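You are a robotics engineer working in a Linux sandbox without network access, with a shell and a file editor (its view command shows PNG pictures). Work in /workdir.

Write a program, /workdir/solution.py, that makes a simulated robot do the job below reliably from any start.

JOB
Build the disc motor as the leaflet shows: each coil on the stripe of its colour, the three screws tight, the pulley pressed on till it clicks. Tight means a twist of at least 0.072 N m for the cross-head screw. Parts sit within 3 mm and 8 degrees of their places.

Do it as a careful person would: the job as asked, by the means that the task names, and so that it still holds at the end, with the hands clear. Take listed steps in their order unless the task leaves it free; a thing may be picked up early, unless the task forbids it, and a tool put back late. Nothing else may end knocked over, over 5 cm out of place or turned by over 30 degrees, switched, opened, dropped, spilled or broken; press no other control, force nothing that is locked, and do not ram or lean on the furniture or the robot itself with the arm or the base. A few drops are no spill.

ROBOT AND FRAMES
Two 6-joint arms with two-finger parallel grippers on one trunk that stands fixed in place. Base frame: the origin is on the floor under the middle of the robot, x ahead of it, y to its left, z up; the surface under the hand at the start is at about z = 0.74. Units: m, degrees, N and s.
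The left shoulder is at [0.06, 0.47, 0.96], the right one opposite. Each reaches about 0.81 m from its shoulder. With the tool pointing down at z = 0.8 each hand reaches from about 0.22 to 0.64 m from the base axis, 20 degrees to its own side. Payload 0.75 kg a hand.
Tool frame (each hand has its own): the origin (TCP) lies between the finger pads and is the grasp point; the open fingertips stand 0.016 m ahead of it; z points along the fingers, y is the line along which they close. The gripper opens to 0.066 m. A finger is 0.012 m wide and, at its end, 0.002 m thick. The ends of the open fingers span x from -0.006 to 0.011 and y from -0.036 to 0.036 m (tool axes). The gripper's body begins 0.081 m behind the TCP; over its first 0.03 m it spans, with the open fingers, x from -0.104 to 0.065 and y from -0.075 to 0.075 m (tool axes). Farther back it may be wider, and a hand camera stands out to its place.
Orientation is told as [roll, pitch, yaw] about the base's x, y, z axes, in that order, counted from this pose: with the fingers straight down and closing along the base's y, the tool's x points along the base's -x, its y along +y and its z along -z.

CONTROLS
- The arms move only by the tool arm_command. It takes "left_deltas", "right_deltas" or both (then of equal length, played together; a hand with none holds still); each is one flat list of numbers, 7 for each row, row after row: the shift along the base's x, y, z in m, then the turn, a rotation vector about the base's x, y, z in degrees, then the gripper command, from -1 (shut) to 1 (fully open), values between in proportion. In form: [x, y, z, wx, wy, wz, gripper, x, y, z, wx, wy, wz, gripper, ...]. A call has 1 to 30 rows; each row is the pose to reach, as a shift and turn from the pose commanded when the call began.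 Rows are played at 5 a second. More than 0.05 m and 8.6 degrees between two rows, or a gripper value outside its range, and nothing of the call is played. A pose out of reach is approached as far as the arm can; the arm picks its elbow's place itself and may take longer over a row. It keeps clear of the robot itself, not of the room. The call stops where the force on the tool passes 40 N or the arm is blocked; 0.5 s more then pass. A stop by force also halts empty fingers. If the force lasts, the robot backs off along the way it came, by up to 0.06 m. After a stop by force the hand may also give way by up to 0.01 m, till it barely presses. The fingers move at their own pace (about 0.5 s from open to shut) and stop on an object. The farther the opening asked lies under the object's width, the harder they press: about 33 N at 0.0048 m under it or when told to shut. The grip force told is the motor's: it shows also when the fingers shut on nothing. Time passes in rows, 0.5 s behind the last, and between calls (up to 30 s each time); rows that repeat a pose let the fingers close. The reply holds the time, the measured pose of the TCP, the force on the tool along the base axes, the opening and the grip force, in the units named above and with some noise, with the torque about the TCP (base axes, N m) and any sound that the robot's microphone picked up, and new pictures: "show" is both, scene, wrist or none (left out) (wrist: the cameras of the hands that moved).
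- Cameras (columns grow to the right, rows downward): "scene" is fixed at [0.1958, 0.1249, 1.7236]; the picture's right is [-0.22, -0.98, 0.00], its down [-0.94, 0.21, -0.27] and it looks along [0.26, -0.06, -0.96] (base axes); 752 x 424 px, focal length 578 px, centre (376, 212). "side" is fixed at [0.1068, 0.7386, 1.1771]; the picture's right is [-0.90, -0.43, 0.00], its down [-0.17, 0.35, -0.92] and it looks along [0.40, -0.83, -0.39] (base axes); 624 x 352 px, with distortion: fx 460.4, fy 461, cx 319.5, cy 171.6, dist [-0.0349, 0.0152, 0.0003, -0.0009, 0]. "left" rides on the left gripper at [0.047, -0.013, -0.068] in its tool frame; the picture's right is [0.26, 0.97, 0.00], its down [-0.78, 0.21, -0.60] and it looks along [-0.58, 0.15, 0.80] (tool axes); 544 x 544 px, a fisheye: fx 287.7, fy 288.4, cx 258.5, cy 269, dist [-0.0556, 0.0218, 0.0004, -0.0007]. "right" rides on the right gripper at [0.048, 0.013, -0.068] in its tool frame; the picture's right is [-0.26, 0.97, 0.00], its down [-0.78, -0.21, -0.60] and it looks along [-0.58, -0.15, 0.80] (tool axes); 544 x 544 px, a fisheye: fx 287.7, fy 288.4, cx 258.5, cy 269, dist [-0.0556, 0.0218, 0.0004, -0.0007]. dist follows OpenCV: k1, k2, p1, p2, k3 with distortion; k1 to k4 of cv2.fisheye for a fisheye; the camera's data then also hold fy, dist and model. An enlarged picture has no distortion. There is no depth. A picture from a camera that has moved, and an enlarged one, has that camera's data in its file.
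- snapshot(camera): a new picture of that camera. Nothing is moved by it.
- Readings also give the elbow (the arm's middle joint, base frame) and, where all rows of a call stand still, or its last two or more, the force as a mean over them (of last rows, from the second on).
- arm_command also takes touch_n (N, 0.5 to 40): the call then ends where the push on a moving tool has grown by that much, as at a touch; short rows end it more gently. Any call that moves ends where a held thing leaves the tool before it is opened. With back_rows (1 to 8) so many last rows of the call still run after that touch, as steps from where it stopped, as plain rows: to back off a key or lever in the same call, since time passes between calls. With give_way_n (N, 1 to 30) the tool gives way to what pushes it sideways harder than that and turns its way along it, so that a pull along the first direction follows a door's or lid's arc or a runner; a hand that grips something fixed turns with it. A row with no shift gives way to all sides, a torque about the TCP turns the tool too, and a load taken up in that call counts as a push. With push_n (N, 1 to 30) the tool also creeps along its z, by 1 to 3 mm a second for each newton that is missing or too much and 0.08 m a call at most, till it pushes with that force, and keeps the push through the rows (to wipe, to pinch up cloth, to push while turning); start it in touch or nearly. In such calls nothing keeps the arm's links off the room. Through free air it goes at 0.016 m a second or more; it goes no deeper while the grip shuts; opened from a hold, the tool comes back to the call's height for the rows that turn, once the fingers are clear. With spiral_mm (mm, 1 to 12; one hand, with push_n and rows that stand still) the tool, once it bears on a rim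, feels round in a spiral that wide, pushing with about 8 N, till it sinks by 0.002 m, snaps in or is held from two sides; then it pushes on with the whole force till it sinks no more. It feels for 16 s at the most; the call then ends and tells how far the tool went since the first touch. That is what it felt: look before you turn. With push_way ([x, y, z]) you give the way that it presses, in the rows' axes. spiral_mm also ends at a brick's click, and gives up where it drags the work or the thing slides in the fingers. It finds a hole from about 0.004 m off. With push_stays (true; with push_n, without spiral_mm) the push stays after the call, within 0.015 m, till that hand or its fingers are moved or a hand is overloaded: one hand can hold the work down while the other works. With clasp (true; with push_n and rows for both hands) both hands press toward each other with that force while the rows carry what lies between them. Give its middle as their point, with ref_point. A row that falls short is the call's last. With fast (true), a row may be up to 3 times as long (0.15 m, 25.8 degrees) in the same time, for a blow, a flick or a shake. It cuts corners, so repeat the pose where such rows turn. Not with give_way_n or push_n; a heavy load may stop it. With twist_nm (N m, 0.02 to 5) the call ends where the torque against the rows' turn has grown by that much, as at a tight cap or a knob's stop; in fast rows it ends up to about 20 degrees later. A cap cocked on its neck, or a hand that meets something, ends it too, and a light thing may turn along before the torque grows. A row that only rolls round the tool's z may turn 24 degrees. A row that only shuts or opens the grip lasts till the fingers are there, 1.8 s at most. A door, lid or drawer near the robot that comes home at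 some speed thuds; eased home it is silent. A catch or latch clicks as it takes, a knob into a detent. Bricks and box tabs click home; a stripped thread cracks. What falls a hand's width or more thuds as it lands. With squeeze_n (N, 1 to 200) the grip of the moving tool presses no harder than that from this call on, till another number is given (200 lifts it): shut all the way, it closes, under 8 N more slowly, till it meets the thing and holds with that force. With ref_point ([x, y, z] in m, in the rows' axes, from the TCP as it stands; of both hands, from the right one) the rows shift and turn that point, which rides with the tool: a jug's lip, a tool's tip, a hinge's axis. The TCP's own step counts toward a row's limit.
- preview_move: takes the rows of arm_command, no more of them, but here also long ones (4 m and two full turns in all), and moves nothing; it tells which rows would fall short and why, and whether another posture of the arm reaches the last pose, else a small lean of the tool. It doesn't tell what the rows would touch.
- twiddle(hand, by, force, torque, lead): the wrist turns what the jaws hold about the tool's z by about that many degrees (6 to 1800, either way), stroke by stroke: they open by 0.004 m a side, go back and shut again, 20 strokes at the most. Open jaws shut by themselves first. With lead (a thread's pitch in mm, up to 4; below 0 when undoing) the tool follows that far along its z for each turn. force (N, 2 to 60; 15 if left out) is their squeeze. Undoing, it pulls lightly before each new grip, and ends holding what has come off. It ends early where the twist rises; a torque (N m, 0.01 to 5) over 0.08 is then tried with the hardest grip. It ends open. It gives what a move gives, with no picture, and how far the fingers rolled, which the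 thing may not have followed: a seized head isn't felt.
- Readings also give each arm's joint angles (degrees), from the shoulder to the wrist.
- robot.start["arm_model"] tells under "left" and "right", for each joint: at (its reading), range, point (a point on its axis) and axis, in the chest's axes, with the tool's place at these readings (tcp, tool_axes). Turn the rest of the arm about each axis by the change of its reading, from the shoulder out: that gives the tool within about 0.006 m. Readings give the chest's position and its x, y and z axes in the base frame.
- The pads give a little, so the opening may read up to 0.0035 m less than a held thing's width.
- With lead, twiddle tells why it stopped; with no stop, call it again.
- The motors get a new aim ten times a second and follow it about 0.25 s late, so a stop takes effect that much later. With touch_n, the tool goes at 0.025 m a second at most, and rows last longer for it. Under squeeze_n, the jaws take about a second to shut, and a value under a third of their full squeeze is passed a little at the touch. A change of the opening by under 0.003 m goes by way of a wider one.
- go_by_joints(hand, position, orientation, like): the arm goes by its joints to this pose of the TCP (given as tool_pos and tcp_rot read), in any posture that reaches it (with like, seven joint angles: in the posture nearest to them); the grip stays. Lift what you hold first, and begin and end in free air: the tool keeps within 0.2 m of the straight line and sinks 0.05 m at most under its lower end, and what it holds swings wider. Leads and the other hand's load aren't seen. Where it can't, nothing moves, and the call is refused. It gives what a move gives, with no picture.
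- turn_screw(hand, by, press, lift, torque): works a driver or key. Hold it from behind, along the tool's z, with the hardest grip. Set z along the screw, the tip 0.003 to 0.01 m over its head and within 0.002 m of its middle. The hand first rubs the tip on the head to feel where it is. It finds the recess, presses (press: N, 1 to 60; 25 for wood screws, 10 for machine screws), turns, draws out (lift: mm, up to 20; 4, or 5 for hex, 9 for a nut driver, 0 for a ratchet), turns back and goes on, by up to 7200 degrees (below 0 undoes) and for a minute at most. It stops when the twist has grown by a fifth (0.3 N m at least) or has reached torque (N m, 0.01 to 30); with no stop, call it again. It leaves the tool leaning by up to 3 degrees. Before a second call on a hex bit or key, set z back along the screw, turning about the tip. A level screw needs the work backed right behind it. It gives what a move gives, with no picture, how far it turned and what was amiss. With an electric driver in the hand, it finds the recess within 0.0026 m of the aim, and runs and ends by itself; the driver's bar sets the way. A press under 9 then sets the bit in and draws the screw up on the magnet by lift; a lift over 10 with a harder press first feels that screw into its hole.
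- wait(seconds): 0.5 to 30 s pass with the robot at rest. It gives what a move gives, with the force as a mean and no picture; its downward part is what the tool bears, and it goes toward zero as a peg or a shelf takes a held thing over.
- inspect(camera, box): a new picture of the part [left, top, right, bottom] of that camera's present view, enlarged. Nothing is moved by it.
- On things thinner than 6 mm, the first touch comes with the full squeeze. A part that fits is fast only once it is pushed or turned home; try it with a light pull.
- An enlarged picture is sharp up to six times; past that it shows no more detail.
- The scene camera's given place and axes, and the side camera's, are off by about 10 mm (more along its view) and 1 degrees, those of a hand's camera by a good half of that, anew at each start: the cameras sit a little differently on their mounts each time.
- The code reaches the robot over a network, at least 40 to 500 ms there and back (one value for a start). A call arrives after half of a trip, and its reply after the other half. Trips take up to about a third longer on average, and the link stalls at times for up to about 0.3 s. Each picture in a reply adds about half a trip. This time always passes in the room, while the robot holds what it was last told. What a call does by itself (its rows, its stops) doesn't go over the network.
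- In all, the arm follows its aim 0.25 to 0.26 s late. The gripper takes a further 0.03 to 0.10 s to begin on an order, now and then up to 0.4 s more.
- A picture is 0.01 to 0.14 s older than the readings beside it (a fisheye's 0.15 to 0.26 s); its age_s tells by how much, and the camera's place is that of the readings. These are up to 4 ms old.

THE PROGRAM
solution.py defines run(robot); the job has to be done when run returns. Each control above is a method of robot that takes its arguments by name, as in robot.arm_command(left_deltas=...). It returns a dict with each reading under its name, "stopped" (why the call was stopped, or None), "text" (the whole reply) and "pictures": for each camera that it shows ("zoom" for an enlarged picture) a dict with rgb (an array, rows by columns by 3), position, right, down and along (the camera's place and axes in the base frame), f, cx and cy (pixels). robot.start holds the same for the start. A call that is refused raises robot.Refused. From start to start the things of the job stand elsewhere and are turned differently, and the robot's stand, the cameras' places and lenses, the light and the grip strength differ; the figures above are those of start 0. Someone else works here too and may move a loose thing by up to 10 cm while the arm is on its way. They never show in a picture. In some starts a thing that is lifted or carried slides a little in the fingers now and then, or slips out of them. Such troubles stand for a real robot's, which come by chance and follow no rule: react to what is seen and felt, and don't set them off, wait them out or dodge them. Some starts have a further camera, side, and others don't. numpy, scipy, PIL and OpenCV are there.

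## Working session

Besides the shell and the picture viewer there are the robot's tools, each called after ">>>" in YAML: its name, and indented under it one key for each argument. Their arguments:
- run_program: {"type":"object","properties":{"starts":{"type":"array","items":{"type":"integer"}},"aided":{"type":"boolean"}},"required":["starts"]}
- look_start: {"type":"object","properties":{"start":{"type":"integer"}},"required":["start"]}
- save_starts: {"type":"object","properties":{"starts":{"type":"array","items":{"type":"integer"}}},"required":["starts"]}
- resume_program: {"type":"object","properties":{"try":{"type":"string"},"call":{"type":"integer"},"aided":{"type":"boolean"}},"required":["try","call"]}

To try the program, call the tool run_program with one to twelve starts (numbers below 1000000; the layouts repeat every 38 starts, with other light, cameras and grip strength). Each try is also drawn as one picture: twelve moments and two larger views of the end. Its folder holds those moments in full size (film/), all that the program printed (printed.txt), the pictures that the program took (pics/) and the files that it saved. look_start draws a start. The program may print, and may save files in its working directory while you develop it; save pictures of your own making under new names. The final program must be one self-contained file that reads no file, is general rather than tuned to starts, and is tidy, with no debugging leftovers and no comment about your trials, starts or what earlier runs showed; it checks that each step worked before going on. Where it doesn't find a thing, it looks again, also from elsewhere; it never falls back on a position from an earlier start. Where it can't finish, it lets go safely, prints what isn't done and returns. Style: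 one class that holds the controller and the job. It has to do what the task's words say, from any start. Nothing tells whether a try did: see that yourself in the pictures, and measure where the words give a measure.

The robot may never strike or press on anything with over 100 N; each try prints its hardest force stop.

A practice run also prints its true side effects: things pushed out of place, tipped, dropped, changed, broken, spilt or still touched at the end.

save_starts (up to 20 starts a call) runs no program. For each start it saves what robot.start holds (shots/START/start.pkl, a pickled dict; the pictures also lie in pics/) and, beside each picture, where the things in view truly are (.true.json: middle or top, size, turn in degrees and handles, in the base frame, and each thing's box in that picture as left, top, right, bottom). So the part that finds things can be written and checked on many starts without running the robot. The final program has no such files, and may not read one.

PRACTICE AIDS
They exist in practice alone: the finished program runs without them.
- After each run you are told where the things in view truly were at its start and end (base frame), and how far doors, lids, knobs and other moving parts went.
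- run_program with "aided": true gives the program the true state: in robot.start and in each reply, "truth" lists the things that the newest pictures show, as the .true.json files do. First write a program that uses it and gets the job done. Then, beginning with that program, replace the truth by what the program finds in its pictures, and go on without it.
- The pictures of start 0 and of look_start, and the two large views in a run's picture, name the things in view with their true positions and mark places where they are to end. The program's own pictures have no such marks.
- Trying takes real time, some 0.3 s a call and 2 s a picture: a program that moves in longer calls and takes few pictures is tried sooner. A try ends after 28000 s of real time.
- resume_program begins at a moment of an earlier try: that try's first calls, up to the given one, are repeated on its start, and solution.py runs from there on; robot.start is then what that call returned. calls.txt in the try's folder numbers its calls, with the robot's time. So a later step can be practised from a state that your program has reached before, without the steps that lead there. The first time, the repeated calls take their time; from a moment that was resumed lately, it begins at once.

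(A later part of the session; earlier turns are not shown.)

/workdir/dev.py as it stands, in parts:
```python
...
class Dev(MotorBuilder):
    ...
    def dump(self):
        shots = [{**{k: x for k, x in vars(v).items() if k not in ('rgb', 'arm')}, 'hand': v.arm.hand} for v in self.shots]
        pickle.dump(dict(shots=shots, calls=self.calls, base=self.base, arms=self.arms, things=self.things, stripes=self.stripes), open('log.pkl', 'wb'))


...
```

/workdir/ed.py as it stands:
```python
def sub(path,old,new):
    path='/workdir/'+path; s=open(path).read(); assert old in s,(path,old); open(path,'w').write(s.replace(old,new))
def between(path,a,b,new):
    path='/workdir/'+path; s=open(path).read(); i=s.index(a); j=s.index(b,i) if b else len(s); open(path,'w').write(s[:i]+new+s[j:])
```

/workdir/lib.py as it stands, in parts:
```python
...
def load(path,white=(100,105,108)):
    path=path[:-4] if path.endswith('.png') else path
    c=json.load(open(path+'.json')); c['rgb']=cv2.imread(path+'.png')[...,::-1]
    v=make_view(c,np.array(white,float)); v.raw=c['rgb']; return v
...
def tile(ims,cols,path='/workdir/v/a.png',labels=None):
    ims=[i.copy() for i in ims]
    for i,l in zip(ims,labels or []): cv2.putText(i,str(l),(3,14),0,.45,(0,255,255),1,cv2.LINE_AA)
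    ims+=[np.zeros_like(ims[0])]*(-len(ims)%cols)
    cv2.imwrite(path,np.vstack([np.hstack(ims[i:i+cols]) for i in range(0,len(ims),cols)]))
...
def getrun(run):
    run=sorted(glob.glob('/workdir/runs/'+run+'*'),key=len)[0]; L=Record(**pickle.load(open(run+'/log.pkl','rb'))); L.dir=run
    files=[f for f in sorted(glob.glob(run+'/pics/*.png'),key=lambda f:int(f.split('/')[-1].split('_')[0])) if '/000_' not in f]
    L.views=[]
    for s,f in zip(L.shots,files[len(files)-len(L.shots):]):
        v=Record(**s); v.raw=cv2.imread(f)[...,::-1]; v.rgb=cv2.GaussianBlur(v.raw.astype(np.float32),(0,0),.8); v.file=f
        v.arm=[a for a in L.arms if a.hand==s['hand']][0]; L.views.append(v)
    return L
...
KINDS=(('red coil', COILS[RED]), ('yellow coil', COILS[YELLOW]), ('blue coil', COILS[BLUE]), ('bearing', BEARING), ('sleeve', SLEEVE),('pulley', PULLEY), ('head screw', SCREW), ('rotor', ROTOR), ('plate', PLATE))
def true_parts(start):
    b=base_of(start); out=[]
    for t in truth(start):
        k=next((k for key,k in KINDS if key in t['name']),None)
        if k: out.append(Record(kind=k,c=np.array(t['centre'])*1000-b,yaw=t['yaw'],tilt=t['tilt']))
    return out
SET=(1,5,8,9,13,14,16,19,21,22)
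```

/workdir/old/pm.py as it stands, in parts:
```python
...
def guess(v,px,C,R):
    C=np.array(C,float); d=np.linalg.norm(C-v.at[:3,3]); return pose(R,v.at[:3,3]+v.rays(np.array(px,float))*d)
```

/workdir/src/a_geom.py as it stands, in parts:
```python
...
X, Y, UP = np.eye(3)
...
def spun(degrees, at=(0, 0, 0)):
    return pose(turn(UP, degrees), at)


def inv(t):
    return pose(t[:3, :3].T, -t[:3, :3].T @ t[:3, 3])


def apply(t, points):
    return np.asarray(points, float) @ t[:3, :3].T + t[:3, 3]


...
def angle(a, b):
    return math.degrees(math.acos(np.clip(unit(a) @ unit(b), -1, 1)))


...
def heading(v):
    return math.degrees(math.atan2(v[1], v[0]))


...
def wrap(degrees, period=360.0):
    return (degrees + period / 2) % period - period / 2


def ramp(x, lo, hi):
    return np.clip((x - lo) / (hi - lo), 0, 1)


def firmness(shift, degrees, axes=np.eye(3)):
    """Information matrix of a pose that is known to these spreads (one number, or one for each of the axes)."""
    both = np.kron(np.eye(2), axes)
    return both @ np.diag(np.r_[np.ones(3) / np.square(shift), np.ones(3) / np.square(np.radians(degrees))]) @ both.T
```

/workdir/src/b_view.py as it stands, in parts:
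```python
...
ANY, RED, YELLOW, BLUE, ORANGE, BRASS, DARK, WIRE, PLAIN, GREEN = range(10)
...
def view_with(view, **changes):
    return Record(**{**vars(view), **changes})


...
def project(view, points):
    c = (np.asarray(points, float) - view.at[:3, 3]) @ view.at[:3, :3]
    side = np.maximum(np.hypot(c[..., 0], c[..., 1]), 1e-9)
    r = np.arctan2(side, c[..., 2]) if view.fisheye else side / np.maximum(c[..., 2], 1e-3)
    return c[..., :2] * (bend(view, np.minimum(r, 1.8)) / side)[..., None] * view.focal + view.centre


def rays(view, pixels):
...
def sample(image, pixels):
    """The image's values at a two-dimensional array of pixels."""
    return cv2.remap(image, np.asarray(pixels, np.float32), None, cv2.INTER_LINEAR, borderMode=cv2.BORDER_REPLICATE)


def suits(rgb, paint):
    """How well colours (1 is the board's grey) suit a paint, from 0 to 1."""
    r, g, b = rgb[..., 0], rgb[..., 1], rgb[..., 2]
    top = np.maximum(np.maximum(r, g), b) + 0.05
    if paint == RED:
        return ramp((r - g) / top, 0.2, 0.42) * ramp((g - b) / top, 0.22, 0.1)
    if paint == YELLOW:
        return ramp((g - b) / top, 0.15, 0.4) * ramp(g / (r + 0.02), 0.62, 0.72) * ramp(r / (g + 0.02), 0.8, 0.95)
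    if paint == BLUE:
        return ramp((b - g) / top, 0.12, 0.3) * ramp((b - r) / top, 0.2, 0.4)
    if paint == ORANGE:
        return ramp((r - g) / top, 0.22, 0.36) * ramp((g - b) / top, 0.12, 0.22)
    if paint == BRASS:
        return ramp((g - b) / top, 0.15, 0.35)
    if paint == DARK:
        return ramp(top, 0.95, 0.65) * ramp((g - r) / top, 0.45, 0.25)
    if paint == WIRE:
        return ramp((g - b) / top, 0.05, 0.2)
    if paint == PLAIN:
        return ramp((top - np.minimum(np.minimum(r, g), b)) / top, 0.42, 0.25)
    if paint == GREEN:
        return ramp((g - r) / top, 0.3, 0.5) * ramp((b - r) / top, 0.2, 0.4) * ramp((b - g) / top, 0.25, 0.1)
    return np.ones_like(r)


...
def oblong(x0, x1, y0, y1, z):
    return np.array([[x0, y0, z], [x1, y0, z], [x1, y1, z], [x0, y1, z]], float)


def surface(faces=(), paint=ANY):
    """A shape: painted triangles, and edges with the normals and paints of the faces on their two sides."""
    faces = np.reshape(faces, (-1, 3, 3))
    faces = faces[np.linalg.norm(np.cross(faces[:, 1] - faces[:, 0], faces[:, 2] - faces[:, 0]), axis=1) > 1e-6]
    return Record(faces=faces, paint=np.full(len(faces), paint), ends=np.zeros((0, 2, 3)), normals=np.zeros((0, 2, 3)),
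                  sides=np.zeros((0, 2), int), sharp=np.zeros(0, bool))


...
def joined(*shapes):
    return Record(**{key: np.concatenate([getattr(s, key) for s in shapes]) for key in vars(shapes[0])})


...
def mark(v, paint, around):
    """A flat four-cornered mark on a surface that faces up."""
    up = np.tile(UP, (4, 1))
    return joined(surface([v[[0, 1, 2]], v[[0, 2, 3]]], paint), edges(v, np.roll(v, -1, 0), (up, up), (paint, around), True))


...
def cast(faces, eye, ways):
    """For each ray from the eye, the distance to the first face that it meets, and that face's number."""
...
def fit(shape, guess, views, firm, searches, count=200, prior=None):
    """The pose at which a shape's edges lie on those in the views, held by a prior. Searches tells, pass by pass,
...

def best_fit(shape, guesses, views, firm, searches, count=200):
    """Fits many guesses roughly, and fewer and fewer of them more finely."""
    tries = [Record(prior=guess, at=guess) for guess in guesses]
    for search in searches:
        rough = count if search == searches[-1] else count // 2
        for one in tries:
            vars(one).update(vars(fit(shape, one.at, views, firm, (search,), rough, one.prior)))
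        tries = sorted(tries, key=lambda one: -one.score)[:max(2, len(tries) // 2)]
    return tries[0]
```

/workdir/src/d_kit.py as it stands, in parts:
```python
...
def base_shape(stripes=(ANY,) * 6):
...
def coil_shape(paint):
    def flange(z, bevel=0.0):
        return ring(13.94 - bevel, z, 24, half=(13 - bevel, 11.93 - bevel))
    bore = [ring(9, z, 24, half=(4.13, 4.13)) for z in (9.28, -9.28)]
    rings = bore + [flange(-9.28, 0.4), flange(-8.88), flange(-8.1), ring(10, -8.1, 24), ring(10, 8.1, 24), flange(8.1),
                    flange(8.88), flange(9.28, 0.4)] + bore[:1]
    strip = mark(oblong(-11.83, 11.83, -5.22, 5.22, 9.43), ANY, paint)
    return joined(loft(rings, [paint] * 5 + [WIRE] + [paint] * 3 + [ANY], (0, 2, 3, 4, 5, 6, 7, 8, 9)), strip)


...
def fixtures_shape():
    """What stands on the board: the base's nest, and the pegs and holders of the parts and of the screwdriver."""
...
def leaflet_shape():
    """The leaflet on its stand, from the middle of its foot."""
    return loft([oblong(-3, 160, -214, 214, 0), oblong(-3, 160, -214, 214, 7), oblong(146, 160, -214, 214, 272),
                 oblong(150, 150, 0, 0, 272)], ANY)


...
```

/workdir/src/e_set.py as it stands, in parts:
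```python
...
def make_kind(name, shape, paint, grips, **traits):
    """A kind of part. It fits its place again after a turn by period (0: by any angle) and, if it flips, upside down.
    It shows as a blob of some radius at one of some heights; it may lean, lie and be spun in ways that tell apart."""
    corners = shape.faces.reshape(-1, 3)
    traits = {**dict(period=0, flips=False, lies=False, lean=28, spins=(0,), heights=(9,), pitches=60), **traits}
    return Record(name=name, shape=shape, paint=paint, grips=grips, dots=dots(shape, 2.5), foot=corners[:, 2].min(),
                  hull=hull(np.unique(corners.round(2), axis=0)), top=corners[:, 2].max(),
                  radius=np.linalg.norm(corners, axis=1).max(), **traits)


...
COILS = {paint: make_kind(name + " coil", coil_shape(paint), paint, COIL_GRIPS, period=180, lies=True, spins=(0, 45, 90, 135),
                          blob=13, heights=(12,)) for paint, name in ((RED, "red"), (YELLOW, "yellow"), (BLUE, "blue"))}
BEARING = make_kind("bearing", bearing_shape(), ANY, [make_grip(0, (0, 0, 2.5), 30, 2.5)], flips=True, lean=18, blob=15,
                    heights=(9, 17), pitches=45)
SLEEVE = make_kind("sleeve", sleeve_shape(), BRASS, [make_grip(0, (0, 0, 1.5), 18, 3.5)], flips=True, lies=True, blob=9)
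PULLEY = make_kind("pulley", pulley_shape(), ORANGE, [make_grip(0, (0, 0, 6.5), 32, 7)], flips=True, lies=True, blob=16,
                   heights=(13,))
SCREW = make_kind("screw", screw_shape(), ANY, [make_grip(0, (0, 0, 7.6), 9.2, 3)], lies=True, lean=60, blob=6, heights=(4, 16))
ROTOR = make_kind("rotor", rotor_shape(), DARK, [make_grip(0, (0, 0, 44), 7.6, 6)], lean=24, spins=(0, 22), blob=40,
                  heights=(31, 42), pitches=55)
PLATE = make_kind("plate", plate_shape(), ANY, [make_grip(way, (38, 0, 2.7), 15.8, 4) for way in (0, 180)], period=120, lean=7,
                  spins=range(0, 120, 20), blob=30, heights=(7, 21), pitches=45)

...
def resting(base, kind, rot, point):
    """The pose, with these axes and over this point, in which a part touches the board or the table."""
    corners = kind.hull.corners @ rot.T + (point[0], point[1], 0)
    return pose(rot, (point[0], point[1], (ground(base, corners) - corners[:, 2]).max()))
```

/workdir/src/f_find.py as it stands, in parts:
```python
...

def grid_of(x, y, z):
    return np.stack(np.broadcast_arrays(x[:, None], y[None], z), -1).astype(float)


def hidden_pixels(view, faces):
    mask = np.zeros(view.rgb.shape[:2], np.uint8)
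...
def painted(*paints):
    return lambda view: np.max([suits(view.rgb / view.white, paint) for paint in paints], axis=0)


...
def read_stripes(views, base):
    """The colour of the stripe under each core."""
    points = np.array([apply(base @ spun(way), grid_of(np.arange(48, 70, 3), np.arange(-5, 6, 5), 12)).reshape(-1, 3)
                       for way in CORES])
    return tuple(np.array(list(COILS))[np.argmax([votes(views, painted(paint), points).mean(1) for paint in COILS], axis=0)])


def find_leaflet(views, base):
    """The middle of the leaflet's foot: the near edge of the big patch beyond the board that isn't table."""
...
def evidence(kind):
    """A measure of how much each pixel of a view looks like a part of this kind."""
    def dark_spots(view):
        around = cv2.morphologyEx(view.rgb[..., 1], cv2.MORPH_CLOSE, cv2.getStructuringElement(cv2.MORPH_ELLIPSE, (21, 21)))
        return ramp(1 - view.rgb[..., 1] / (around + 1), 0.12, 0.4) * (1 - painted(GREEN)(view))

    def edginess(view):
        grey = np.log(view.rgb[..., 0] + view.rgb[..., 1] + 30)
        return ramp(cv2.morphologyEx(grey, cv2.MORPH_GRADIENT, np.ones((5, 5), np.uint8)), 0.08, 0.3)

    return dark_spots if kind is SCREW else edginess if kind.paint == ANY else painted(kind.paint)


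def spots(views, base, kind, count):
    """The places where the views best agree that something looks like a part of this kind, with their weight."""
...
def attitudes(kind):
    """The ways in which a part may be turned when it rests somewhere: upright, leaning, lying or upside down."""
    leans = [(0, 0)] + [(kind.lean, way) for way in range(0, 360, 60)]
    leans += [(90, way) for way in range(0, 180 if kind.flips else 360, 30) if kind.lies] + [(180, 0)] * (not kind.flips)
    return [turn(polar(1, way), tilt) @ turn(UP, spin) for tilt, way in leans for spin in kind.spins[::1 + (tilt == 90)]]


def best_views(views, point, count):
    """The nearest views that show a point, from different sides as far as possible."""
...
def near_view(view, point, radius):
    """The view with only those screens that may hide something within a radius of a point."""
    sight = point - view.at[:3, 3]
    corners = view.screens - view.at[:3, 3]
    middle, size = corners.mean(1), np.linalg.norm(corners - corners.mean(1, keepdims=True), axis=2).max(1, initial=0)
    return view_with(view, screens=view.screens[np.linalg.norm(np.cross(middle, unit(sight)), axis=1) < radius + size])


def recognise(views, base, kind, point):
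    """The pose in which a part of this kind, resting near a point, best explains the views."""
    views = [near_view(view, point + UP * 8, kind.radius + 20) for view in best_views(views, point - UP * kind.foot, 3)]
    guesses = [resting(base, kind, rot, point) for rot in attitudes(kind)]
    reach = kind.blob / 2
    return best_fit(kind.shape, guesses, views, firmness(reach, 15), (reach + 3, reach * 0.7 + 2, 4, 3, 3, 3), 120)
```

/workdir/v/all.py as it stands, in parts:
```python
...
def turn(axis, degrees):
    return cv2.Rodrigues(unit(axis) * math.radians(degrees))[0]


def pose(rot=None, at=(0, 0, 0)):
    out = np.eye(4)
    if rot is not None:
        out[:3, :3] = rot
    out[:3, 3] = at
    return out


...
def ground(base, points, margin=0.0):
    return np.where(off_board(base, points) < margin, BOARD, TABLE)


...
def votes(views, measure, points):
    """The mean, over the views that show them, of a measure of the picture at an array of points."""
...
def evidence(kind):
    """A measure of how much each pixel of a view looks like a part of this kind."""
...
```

View /workdir/v/a.png

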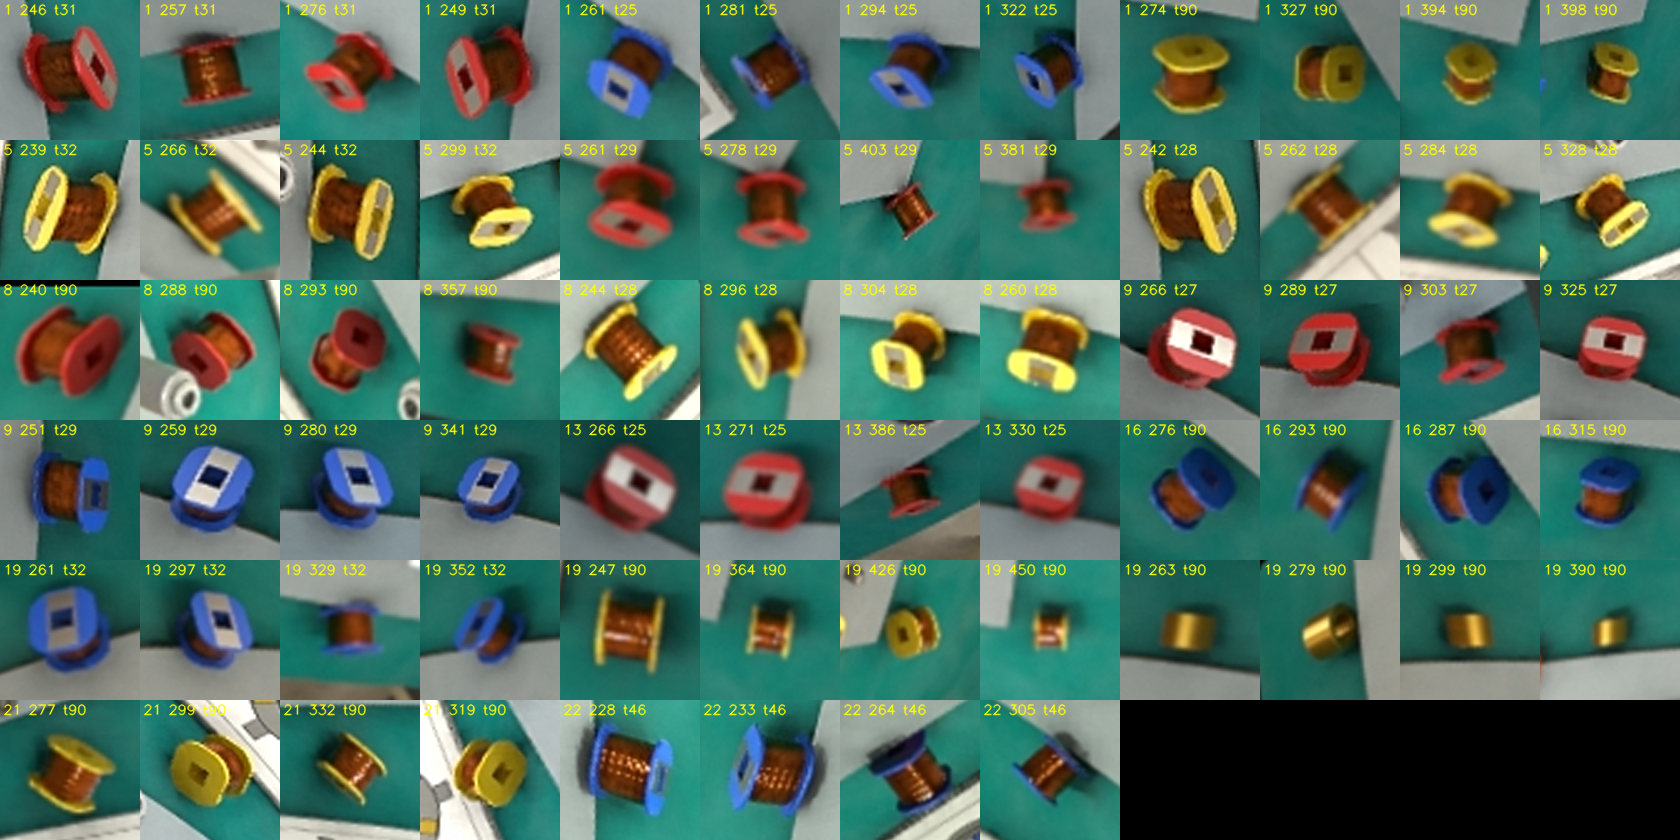

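```bash
cd /workdir; python3 - <<'E'
exec(open('ed.py').read())
sub('src/b_view.py','''        return ramp((g - b) / top, 0.05, 0.2)
''','''        return ramp((g - b) / top, 0.05, 0.2) * ramp((r - g) / top, 0.05, 0.22)
''')
sub('src/d_kit.py','''    strip = mark(oblong(-11.83, 11.83, -5.22, 5.22, 9.43), ANY, paint)
''','''    hole = oblong(-4.13, 4.13, -4.13, 4.13, 9.45)
    strip = joined(mark(oblong(-11.83, 11.83, -5.22, 5.22, 9.43), PLAIN, paint), surface([hole[[0, 1, 2]], hole[[0, 2, 3]]]))
''')
between('src/b_view.py','def best_fit',None,'''def likeness(shape, at, view):
    """How well the colours in a view suit a shape's paints inside its outline, and stop there."""
    pixels = project(view, apply(at, shape.faces[:, 0]))
    middle, half = (pixels.max(0) + pixels.min(0)) / 2, np.ptp(pixels, axis=0) * 0.6
    pixels = middle + half * grid_of(np.linspace(-1, 1, 20), np.linspace(-1, 1, 20), 0)[..., :2]
    rgb, ways = sample(view.rgb, pixels).reshape(-1, 3) / view.white, rays(view, pixels).reshape(-1, 3)
    far, hit = cast(apply(at, shape.faces), view.at[:3, 3], ways)
    seen = cast(view.screens, view.at[:3, 3], ways)[0] >= np.minimum(far, np.linalg.norm(at[:3, 3] - view.at[:3, 3]))
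    good, count = 0.0, 10.0
    for paint in set(shape.paint) - {ANY}:
        inside, suited = seen & np.isfinite(far) & (shape.paint[hit] == paint), suits(rgb, paint)
        good += suited[inside].sum()
        count += inside.sum() + suited[seen & np.isinf(far)].sum() * (paint not in (PLAIN, DARK))
    return good / count


def best_fit(shape, guesses, views, firm, searches, count=200, colours=False):
    """Fits many guesses roughly, and fewer and fewer of them more finely. With colours, likeness counts as well."""
    tries = [Record(prior=guess, at=guess) for guess in guesses]
    for search in searches:
        rough = count if search == searches[-1] else count // 2
        for one in tries:
            vars(one).update(vars(fit(shape, one.at, views, firm, (search,), rough, one.prior)))
            if colours and views:
                one.score = (one.score + np.mean([likeness(shape, one.at, view) for view in views])) / 2
        tries = sorted(tries, key=lambda one: -one.score)[:max(2, len(tries) // 2)]
    return tries[0]

''')
sub('src/f_find.py','''def grid_of(x, y, z):
    return np.stack(np.broadcast_arrays(x[:, None], y[None], z), -1).astype(float)


''','')
sub('src/a_geom.py','''def firmness(''','''def grid_of(x, y, z):
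    return np.stack(np.broadcast_arrays(x[:, None], y[None], z), -1).astype(float)


def firmness(''')
sub('src/f_find.py','''    return dark_spots if kind is SCREW else edginess if kind.paint == ANY else painted(kind.paint)
''','''    def wound(view):
        flange = painted(kind.paint)(view)
        return np.maximum(flange, painted(WIRE)(view) * cv2.dilate(flange, np.ones((19, 19), np.uint8)))

    return dark_spots if kind is SCREW else edginess if kind.paint == ANY else wound if kind.paint in COILS else painted(kind.paint)
''')
between('src/f_find.py','def recognise',None,'''def recognise(views, base, kind, guesses):
    """The pose, near one of the guesses, in which a part of this kind best explains the views."""
    middle, reach = np.mean([guess[:3, 3] for guess in guesses], axis=0), kind.blob / 2
    views = [near_view(view, middle, kind.radius + 20) for view in best_views(views, middle + UP * min(kind.top, 8), 3)]
    return best_fit(kind.shape, guesses, views, firmness(reach, 15), (reach + 3, reach * 0.7 + 2, 4, 3, 3, 3), 120, kind.paint != ANY)


def find_parts(views, base, kind, count, known, taken):
    """Up to count poses of parts of a kind: in their holders, or wherever the views show one. Known are the faces of all
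    else that stands about, and taken the places of such parts as were found before."""
    finds, masked = [], [view_with(view, screens=np.r_[view.screens, known]) for view in views]
    places = [[base @ home @ spun(spin) for spin in kind.spins] for home in kind.homes]
    for stage in range(2):
        finds += [recognise(masked, base, kind, guesses) for guesses in places]
        poses = []
        for found in sorted(finds, key=lambda found: -found.score):
            if found.score > kind.sure and all(np.linalg.norm(found.at[:3, 3] - at[:3, 3]) > 1.3 * kind.blob for at in poses + taken):
                poses.append(found.at)
        if len(poses) >= count or stage:
            LOG.append(sorted([round(float(f.score),2) for f in finds])[::-1])
            return poses[:count]
        places = [[resting(base, kind, rot, spot.point) for rot in attitudes(kind)] for spot in spots(masked, base, kind, count + 2)]
LOG=[]
''')
sub('src/e_set.py',"heights=(9,), pitches=60)","heights=(9,), homes=(), sure=0.42, pitches=60)")
sub('src/e_set.py',"heights=(9, 17), pitches=45)","heights=(9,), homes=[spun(0, (x, 115, 12)) for x in (-65, -125)], pitches=45)")
sub('src/e_set.py',"heights=(31, 42), pitches=55)","heights=(31,), homes=[spun(0, (-90, 214.5, 38))], pitches=55)")
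sub('src/e_set.py',"heights=(7, 21), pitches=45)","heights=(7,), homes=[spun(0, (25, -190, 14))], sure=0.3, pitches=45)")
E
cat > v/t4.py <<'E'
exec(open('/workdir/lib.py').read())
ims=[];lab=[]
for s in [int(a) for a in sys.argv[1:]] or SET:
    L=getrun('028_start%d'%s); base=L.base; t0=time.time()
    stripes=read_stripes(L.views,base); lf=find_leaflet(L.views,base)
    faces=np.concatenate([apply(base,joined(base_shape(),fixtures_shape()).faces),apply(lf,leaflet_shape().faces)])
    T=true_parts(s); print('=====',s,np.array(stripes)); out=[]
    for kind,n in ((ROTOR,1),(PLATE,1),(BEARING,2),(PULLEY,1),*((k,2) for k in COILS.values()),(SLEEVE,1),(SCREW,3)):
        t0=time.time()
        P=find_parts(L.views,base,kind,n,faces,[])
        line='%s %.1fs %s'%(kind.name,time.time()-t0,LOG[-1])+(' MISSING' if len(P)<n else '')
        for at in P:
            r=inv(base)@at; c=apply(r,{ROTOR.name:(0,0,11),PLATE.name:(16,0,5)}.get(kind.name,(0,0,0)))
            t=min([t for t in T if t.kind is kind],key=lambda t:np.linalg.norm(t.c-c))
            tilt=angle(r[:3,2],UP); tilt=min(tilt,180-tilt) if kind.flips else tilt
            bad=np.linalg.norm(c-t.c)>2.5 or abs(tilt-t.tilt)>5
            line+=' | %s t%.0f/%d %s%s'%((c-t.c).round(1),tilt,t.tilt,'y%.0f'%wrap(heading(r[:3,0])-t.yaw,180) if kind.period and t.tilt<3 else '',' BAD %s'%c.round() if bad else '')
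            faces=np.r_[faces,apply(at,kind.shape.faces)]; out.append((kind.name,at))
        print(line)
    pickle.dump(dict(things=out,leaflet=lf,stripes=stripes),open(L.dir+'/found.pkl','wb'))
E
(python3 v/t4.py 1 5 8 9 13 > v/o1.txt &  python3 v/t4.py 14 16 19 21 22 > v/o2.txt; wait); cat v/o1.txt v/o2.txt
```

```text
===== 1 [3 1 2 3 1 2]
rotor 2.0s [0.71, 0.27, 0.25, 0.25] | [-0.2 -0.  -0.3] t0/0 
plate 0.2s [0.73] | [0.1 0.  0.3] t0/0 y90
bearing 0.1s [0.73, 0.63] | [-0.4 -0.2  0.5] t3/0  | [ 1.4 -0.4 -1.7] t9/0  BAD [-124.  115.   10.]
pulley 1.3s [0.81, 0.22, 0.2] | [-0.1  0.2  1. ] t0/0 
red coil 4.6s [0.73, 0.64, 0.35, 0.3] | [0.6 0.2 0.2] t150/31  BAD [119.  63.   6.] | [-0.2  0.5  1.8] t0/0 y0
yellow coil 4.6s [0.78, 0.75, 0.42, 0.35] | [-0.   0.5  1.8] t91/90  | [0.2 0.6 1.4] t179/0 y1 BAD [ 49. 378.   1.]
blue coil 4.5s [0.66, 0.65, 0.59, 0.59] | [0.  0.1 0.5] t1/0 y-1 | [0.3 0.2 0.2] t24/25 
sleeve 1.0s [0.67, 0.43] | [ 0.2 -0.2 -0.1] t2/0 
screw 1.6s [0.44, 0.0, 0.0, 0.0, 0.0] MISSING | [19.2 72.6 -9. ] t80/0  BAD [-64. 223.   1.]
===== 5 [3 1 2 3 1 2]
rotor 2.1s [0.68, 0.26, 0.24, 0.18] | [-1.  -1.8  0.4] t2/0 
plate 0.1s [0.69] | [ 0.5 -0.1  0.3] t1/0 y-90
bearing 0.1s [0.62, 0.6] | [0.1 0.4 1.2] t3/0  | [0.6 0.2 0.4] t4/0 
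pulley 1.2s [0.77, 0.26, 0.25] | [-0.3 -0.2  0.3] t23/25 
red coil 4.3s [0.6, 0.6, 0.54, 0.23] | [-1.7 -0.   0.8] t154/29  BAD [116. 288.   7.] | [-1.6 -0.5  2. ] t4/0 y-1 BAD [ 26. 282.  11.]
yellow coil 4.7s [0.75, 0.71, 0.34, 0.24] | [-0.9 -0.2  2.3] t150/32  BAD [121. -15.   7.] | [ 0.8  0.3 -0.5] t155/28  BAD [120.  42.   6.]
blue coil 4.4s [0.57, 0.57, 0.49, 0.29] | [0.1 0.1 2. ] t1/0 y1 | [-0.8 -0.6  2.1] t1/0 y1
sleeve 1.0s [0.55, 0.49] | [0.5 0.1 0.5] t7/0  BAD [  7. 166.   6.]
screw 1.6s [0.45, 0.0, 0.0, 0.0, 0.0] MISSING | [ 66.9 149.   -8.2] t72/0  BAD [-1. -3.  2.]
===== 8 [3 1 2 3 1 2]
rotor 2.0s [0.74, 0.31, 0.3, 0.17] | [-0.1 -0.3  0.1] t0/0 
plate 0.2s [0.67] | [-0.1  0.2 -0.2] t0/0 y-90
bearing 0.1s [0.72, 0.66] | [ 0.1 -0.2  0.7] t2/0  | [0.1 0.2 0.7] t2/0 
pulley 1.2s [0.74, 0.23, 0.19] | [0.1 0.3 0.7] t25/25 
red coil 4.3s [0.73, 0.67, 0.64, 0.28] | [ 0.2 -0.4  0.4] t92/90  | [-1.1  0.4  1.5] t179/0 y-88 BAD [117. 324.   1.]
yellow coil 4.3s [0.74, 0.73, 0.71, 0.37] | [ 0.2 -0.6  0.3] t154/28  BAD [119. 125.   6.] | [0.  0.1 1.6] t178/0 y1 BAD [173. 253.   2.]
blue coil 4.7s [0.62, 0.59, 0.33, 0.28] | [-0.2  0.   0.6] t179/0 y-0 BAD [ -50. -163.   10.] | [-0.4 -0.1  1.2] t1/0 y-0
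sleeve 1.2s [0.66, 0.64, 0.33] | [-0.  -0.   0.8] t3/0 
screw 1.9s [0.66, 0.39, 0.0, 0.0, 0.0] MISSING | [-0.1 -0.1 -0.1] t4/0 
===== 9 [3 1 2 3 1 2]
rotor 1.9s [0.7, 0.32, 0.26, 0.24] | [-0.3 -0.2 -0. ] t0/0 
plate 0.1s [0.68] | [ 0.3 -0.2  0. ] t1/0 y-90
bearing 0.1s [0.69, 0.65] | [-0.  -0.4  0.8] t1/0  | [ 0.1 -0.2  0.9] t1/0 
pulley 1.3s [0.76, 0.13, 0.13] | [ 0.2 -0.1  0.6] t0/0 
red coil 4.3s [0.68, 0.67, 0.32, 0.26] | [-0.5  0.2  0.7] t153/27  BAD [-181.  116.    6.] | [0.8 0.2 1.1] t1/0 y0
yellow coil 4.3s [0.69, 0.69, 0.38, 0.33] | [-0.  -0.   1.7] t180/0 y2 BAD [ 79. 121.  11.] | [0.2 0.3 1. ] t180/0 y0 BAD [ 83. 265.  10.]
blue coil 4.2s [0.62, 0.52, 0.38, 0.27] | [-0.7  0.1  0.3] t28/29  | [1.3 0.3 0.1] t179/0 y-0 BAD [173. 263.   0.]
sleeve 1.1s [0.62, 0.56, 0.29] | [ 0.  -0.3  0.4] t1/0 
screw 1.8s [0.7, 0.29, 0.0, 0.0, 0.0] MISSING | [ 0.1 -0.6 -0.3] t5/0  BAD [ -42. -242.   10.]
===== 13 [3 1 2 3 1 2]
rotor 2.1s [0.68, 0.3, 0.24, 0.22] | [0.3 0.5 1.6] t20/20 
plate 0.2s [0.73] | [-0.2 -0.3  0.4] t1/0 y90
bearing 0.1s [0.55, 0.54] | [-0.9  0.3 -2.3] t9/0  BAD [-66. 115.  10.] | [ 0.6 -0.7  1.2] t9/0  BAD [-124.  114.   13.]
pulley 0.9s [0.78, 0.09] | [-0.3 -0.1  0.3] t1/0 
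red coil 4.4s [0.58, 0.58, 0.57, 0.27] | [ 0.1 -0.1  1.7] t157/25  BAD [-182.  189.    7.] | [-0.   0.2  1.2] t179/0 y-5 BAD [ 72. 216.  10.]
yellow coil 4.4s [0.61, 0.53, 0.41, 0.34] | [-1.  -0.1  3.2] t178/0 y-0 BAD [ 96. 281.  12.] | [ 2.3 -1.2  3.2] t164/0 y90 BAD [-33. 303.   3.]
blue coil 4.7s [0.61, 0.6, 0.59, 0.41] | [ 0.1 -0.1  1.6] t1/0 y-0 | [0.2 0.1 1.4] t0/0 y-1
sleeve 1.0s [0.54, 0.31] | [0.3 0.3 0.2] t3/0 
screw 1.6s [0.36, 0.0, 0.0, 0.0, 0.0] MISSING
===== 14 [3 1 2 3 1 2]
rotor 0.1s [0.57] | [-0.4  0.2  0.6] t0/0 
plate 0.1s [0.68] | [ 0.4 -0.2  0.4] t1/0 y-90
bearing 0.1s [0.73, 0.66] | [-0.1  0.2  0.5] t1/0  | [-0.  -0.3  0.4] t3/0 
pulley 1.3s [0.76, 0.41, 0.14] | [-0.6 -0.   0.6] t22/23 
red coil 4.4s [0.67, 0.65, 0.37, 0.37] | [-0.2 -0.1  1.9] t179/0 y-3 BAD [ 92. 182.  11.] | [-0.2  0.   1.5] t178/0 y0 BAD [-100.  319.    2.]
yellow coil 4.6s [0.71, 0.69, 0.68, 0.27] | [-0.1  0.   1.3] t180/0 y-0 BAD [108.   7.  10.] | [-1.3 -0.2  2.4] t178/0 y-3 BAD [241. 241.   2.]
blue coil 4.4s [0.67, 0.6, 0.6, 0.3] | [ 0.1 -0.3  0.3] t0/0 y-1 | [-0.4 -0.4  1.2] t3/0 y0
sleeve 1.0s [0.67, 0.57] | [-0.7 -0.3  0.4] t3/0 
screw 1.7s [0.5, 0.0, 0.0, 0.0, 0.0] MISSING | [240.3 -10.5  -0.5] t103/0  BAD [  52. -190.    0.]
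===== 16 [3 1 2 3 1 2]
rotor 2.0s [0.5, 0.31, 0.3, 0.27] | [ -0.5  -0.1 -25.1] t179/0  BAD [-116.  258.   17.]
plate 0.1s [0.64] | [ 0.2 -0.3 -0.5] t1/0 y-90
bearing 0.1s [0.73, 0.65] | [-0.4 -0.1  0.9] t3/0  | [ 0.1 -0.4  0.2] t4/0 
pulley 1.2s [0.67, 0.44, 0.12] | [-0.1  0.   0. ] t1/0 
red coil 4.3s [0.68, 0.67, 0.44, 0.32] | [-0.1 -0.5  2.2] t179/0 y3 BAD [109. 231.  11.] | [-0.1 -1.1  1.7] t179/0 y-2 BAD [ 73. 335.   2.]
yellow coil 4.5s [0.7, 0.67, 0.42, 0.32] | [-0.6 -0.5  2.3] t179/0 y1 BAD [ -1. 339.   2.] | [ 0.1 -0.2  1.2] t0/0 y-0
blue coil 4.3s [0.65, 0.54, 0.26, 0.26] | [0.1 0.  1.1] t0/0 y0 | [ 0.2  0.3 -0.9] t92/90 
sleeve 1.3s [0.59, 0.45, 0.35] | [-1.2  1.   0.6] t26/0  BAD [ -27. -264.    7.]
screw 1.8s [0.65, 0.39, 0.0, 0.0, 0.0] MISSING | [ -8.8 -94.7  -0.9] t4/0  BAD [  96. -106.    9.]
===== 19 [3 1 2 3 1 2]
rotor 1.9s [0.57, 0.35, 0.33, 0.18] | [ 0.9 -0.1 -2.6] t2/0  BAD [-55. 277.  39.]
plate 0.1s [0.67] | [-0.2  0.6  0.8] t1/0 y-90
bearing 0.1s [0.7, 0.66] | [0.  0.2 0.3] t2/0  | [-0.1  0.   1.3] t2/0 
pulley 1.2s [0.76, 0.39, 0.25] | [-0.3  0.1  0.5] t2/0 
red coil 4.3s [0.67, 0.67, 0.66, 0.3] | [0.2 0.2 1.2] t1/0 y0 | [-0.2 -0.1  1.1] t179/0 y-1 BAD [ -1. 158.  10.]
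yellow coil 4.4s [0.67, 0.65, 0.38, 0.35] | [0.  0.3 1.1] t179/0 y0 BAD [ 88. 211.  10.] | [-0.9 -0.2  2.2] t86/90 
blue coil 4.6s [0.62, 0.54, 0.28, 0.26] | [-0.3  0.6  1.1] t0/0 y0 | [-0.3  0.2  0.9] t149/32  BAD [-178. -113.    7.]
sleeve 0.7s [0.7] | [ 0.1 -0.6  0.3] t89/90 
screw 1.7s [0.42, 0.0, 0.0, 0.0, 0.0] MISSING
===== 21 [3 1 2 3 1 2]
rotor 2.1s [0.79, 0.33, 0.33, 0.21] | [-0.2  0.2 -0.4] t0/0 
plate 0.2s [0.63] | [-0.3 -0.2 -0. ] t1/0 y90
bearing 0.1s [0.71, 0.68] | [-0.4  0.2  0.7] t2/0  | [-0.3 -0.   0.8] t2/0 
pulley 1.3s [0.72, 0.39, 0.23] | [-0.1 -0.3  0.3] t31/32 
red coil 4.6s [0.7, 0.69, 0.69, 0.3] | [-0.3 -0.   1.7] t179/0 y-0 BAD [106. 197.  11.] | [-0.3  0.1  1. ] t0/0 y-0
yellow coil 4.4s [0.66, 0.61, 0.41, 0.3] | [-0.2  0.2  1.7] t179/0 y-0 BAD [ -1. 211.  11.] | [-0.6  1.3  2.2] t88/90  BAD [136. -79.   6.]
blue coil 4.5s [0.64, 0.59, 0.59, 0.3] | [0.1 0.1 1. ] t1/0 y0 | [-0.2  0.1  1.7] t179/0 y-2 BAD [ 45. 346.   2.]
sleeve 0.9s [0.62, 0.57] | [-0.5 -0.3  1.3] t1/0 
screw 1.6s [0.45, 0.0, 0.0, 0.0, 0.0] MISSING | [-95.6  93.9  -3.3] t169/0  BAD [ 0. -0.  7.]
===== 22 [3 1 2 3 1 2]
rotor 0.2s [0.65] | [-0.2  0.3  0.4] t0/0 
plate 0.1s [0.71] | [-0.1 -0.1  0.1] t0/0 y-90
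bearing 0.1s [0.64, 0.64] | [-0.4  0.4 -0.1] t3/0  | [-0.3  0.1  1.2] t3/0 
pulley 1.2s [0.71, 0.31, 0.19] | [-0.  -0.   0.2] t1/0 
red coil 4.5s [0.7, 0.67, 0.64, 0.34] | [-0.   0.1  1.3] t179/0 y2 BAD [-157.  -14.   10.] | [0.3 0.7 1.9] t180/0 y0 BAD [-188.  300.    2.]
yellow coil 4.1s [0.71, 0.7, 0.69, 0.43] | [-0.8  0.   2.3] t179/0 y-1 BAD [ 72. 318.   2.] | [-1.1  0.5  2.7] t178/0 y-1 BAD [123. 290.   3.]
blue coil 4.5s [0.62, 0.56, 0.29, 0.23] | [0.5 0.6 1.1] t1/0 y-0 | [-0.5  0.3  1.3] t46/46 
sleeve 0.9s [0.66, 0.57] | [-0.2 -0.6 -0.5] t3/0 
screw 1.4s [0.0, 0.0, 0.0, 0.0, 0.0] MISSING
```

```bash
cd /workdir; cat > v/t6.py <<'E'
exec(open('/workdir/lib.py').read())
ims=[]
for s in (22,13,1):
    L=getrun('028_start%d'%s); base=L.base; F=pickle.load(open(L.dir+'/found.pkl','rb')); K={k.name:k for _,k in KINDS}
    for name,at in F['things']:
        if 'coil' in name and s!=1:
            k=K[name]; V=best_views(L.views,at[:3,3],3); o=[]
            for a in (at,at@pose(turn(X,180))):
                f=fit(k.shape,a,V,firmness(3,5),(3,3),120); o.append((round(angle(f.at[:3,2],UP)),round(float(f.score),2),np.array([likeness(k.shape,f.at,v) for v in V])))
            print(name,o)
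    faces=np.concatenate([apply(base,joined(base_shape(),fixtures_shape()).faces),apply(F['leaflet'],leaflet_shape().faces)]+[apply(at,K[n].shape.faces) for n,at in F['things'] if n!='screw'])
    V=[view_with(v,screens=np.r_[v.screens,faces]) for v in L.views]
    points = apply(base, grid_of(np.arange(-230, 290, 2.0), np.arange(-440, 500, 2.0), 0)); points[..., 2] = ground(base, points)
    for h in (4,16):
        w=cv2.GaussianBlur(votes(V,evidence(SCREW),points+UP*h),(0,0),1.2)
        im=cv2.cvtColor(cv2.resize((w*255).clip(0,255).astype('u1'),None,fx=2,fy=2),cv2.COLOR_GRAY2BGR)
        for t in true_parts(s):
            if t.kind is SCREW: cv2.circle(im,(int(t.c[1]+441),int(t.c[0]+231)),14,(0,255,0),1)
        ims.append(im[::-1,::-1])
tile(ims,2)
E
python3 v/t6.py
```

```text
red coil [(179, 0.7, array([0.76, 0.72, 0.58])), (1, 0.67, array([0.62, 0.63, 0.75]))]
red coil [(180, 0.65, array([0.63, 0.71, 0.52])), (0, 0.65, array([0.57, 0.53, 0.74]))]
yellow coil [(179, 0.7, array([0.65, 0.73, 0.79])), (1, 0.66, array([0.73, 0.62, 0.65]))]
yellow coil [(178, 0.67, array([0.72, 0.7 , 0.76])), (3, 0.61, array([0.67, 0.54, 0.63]))]
blue coil [(1, 0.67, array([0.67, 0.44, 0.62])), (179, 0.62, array([0.54, 0.54, 0.4 ]))]
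blue coil [(46, 0.53, array([0.59, 0.59, 0.59])), (135, 0.57, array([0.69, 0.67, 0.57]))]
red coil [(157, 0.56, array([0.52, 0.61, 0.69])), (22, 0.56, array([0.62, 0.54, 0.62]))]
red coil [(179, 0.57, array([0.62, 0.42, 0.71])), (2, 0.5, array([0.58, 0.24, 0.55]))]
yellow coil [(178, 0.54, array([0.48, 0.75, 0.74])), (2, 0.48, array([0.22, 0.58, 0.58]))]
yellow coil [(165, 0.5, array([0.61, 0.51, 0.62])), (14, 0.39, array([0.37, 0.25, 0.36]))]
blue coil [(1, 0.59, array([0.55, 0.57, 0.76])), (179, 0.54, array([0.62, 0.53, 0.47]))]
blue coil [(1, 0.63, array([0.56, 0.69, 0.55])), (179, 0.62, array([0.62, 0.48, 0.58]))]
```

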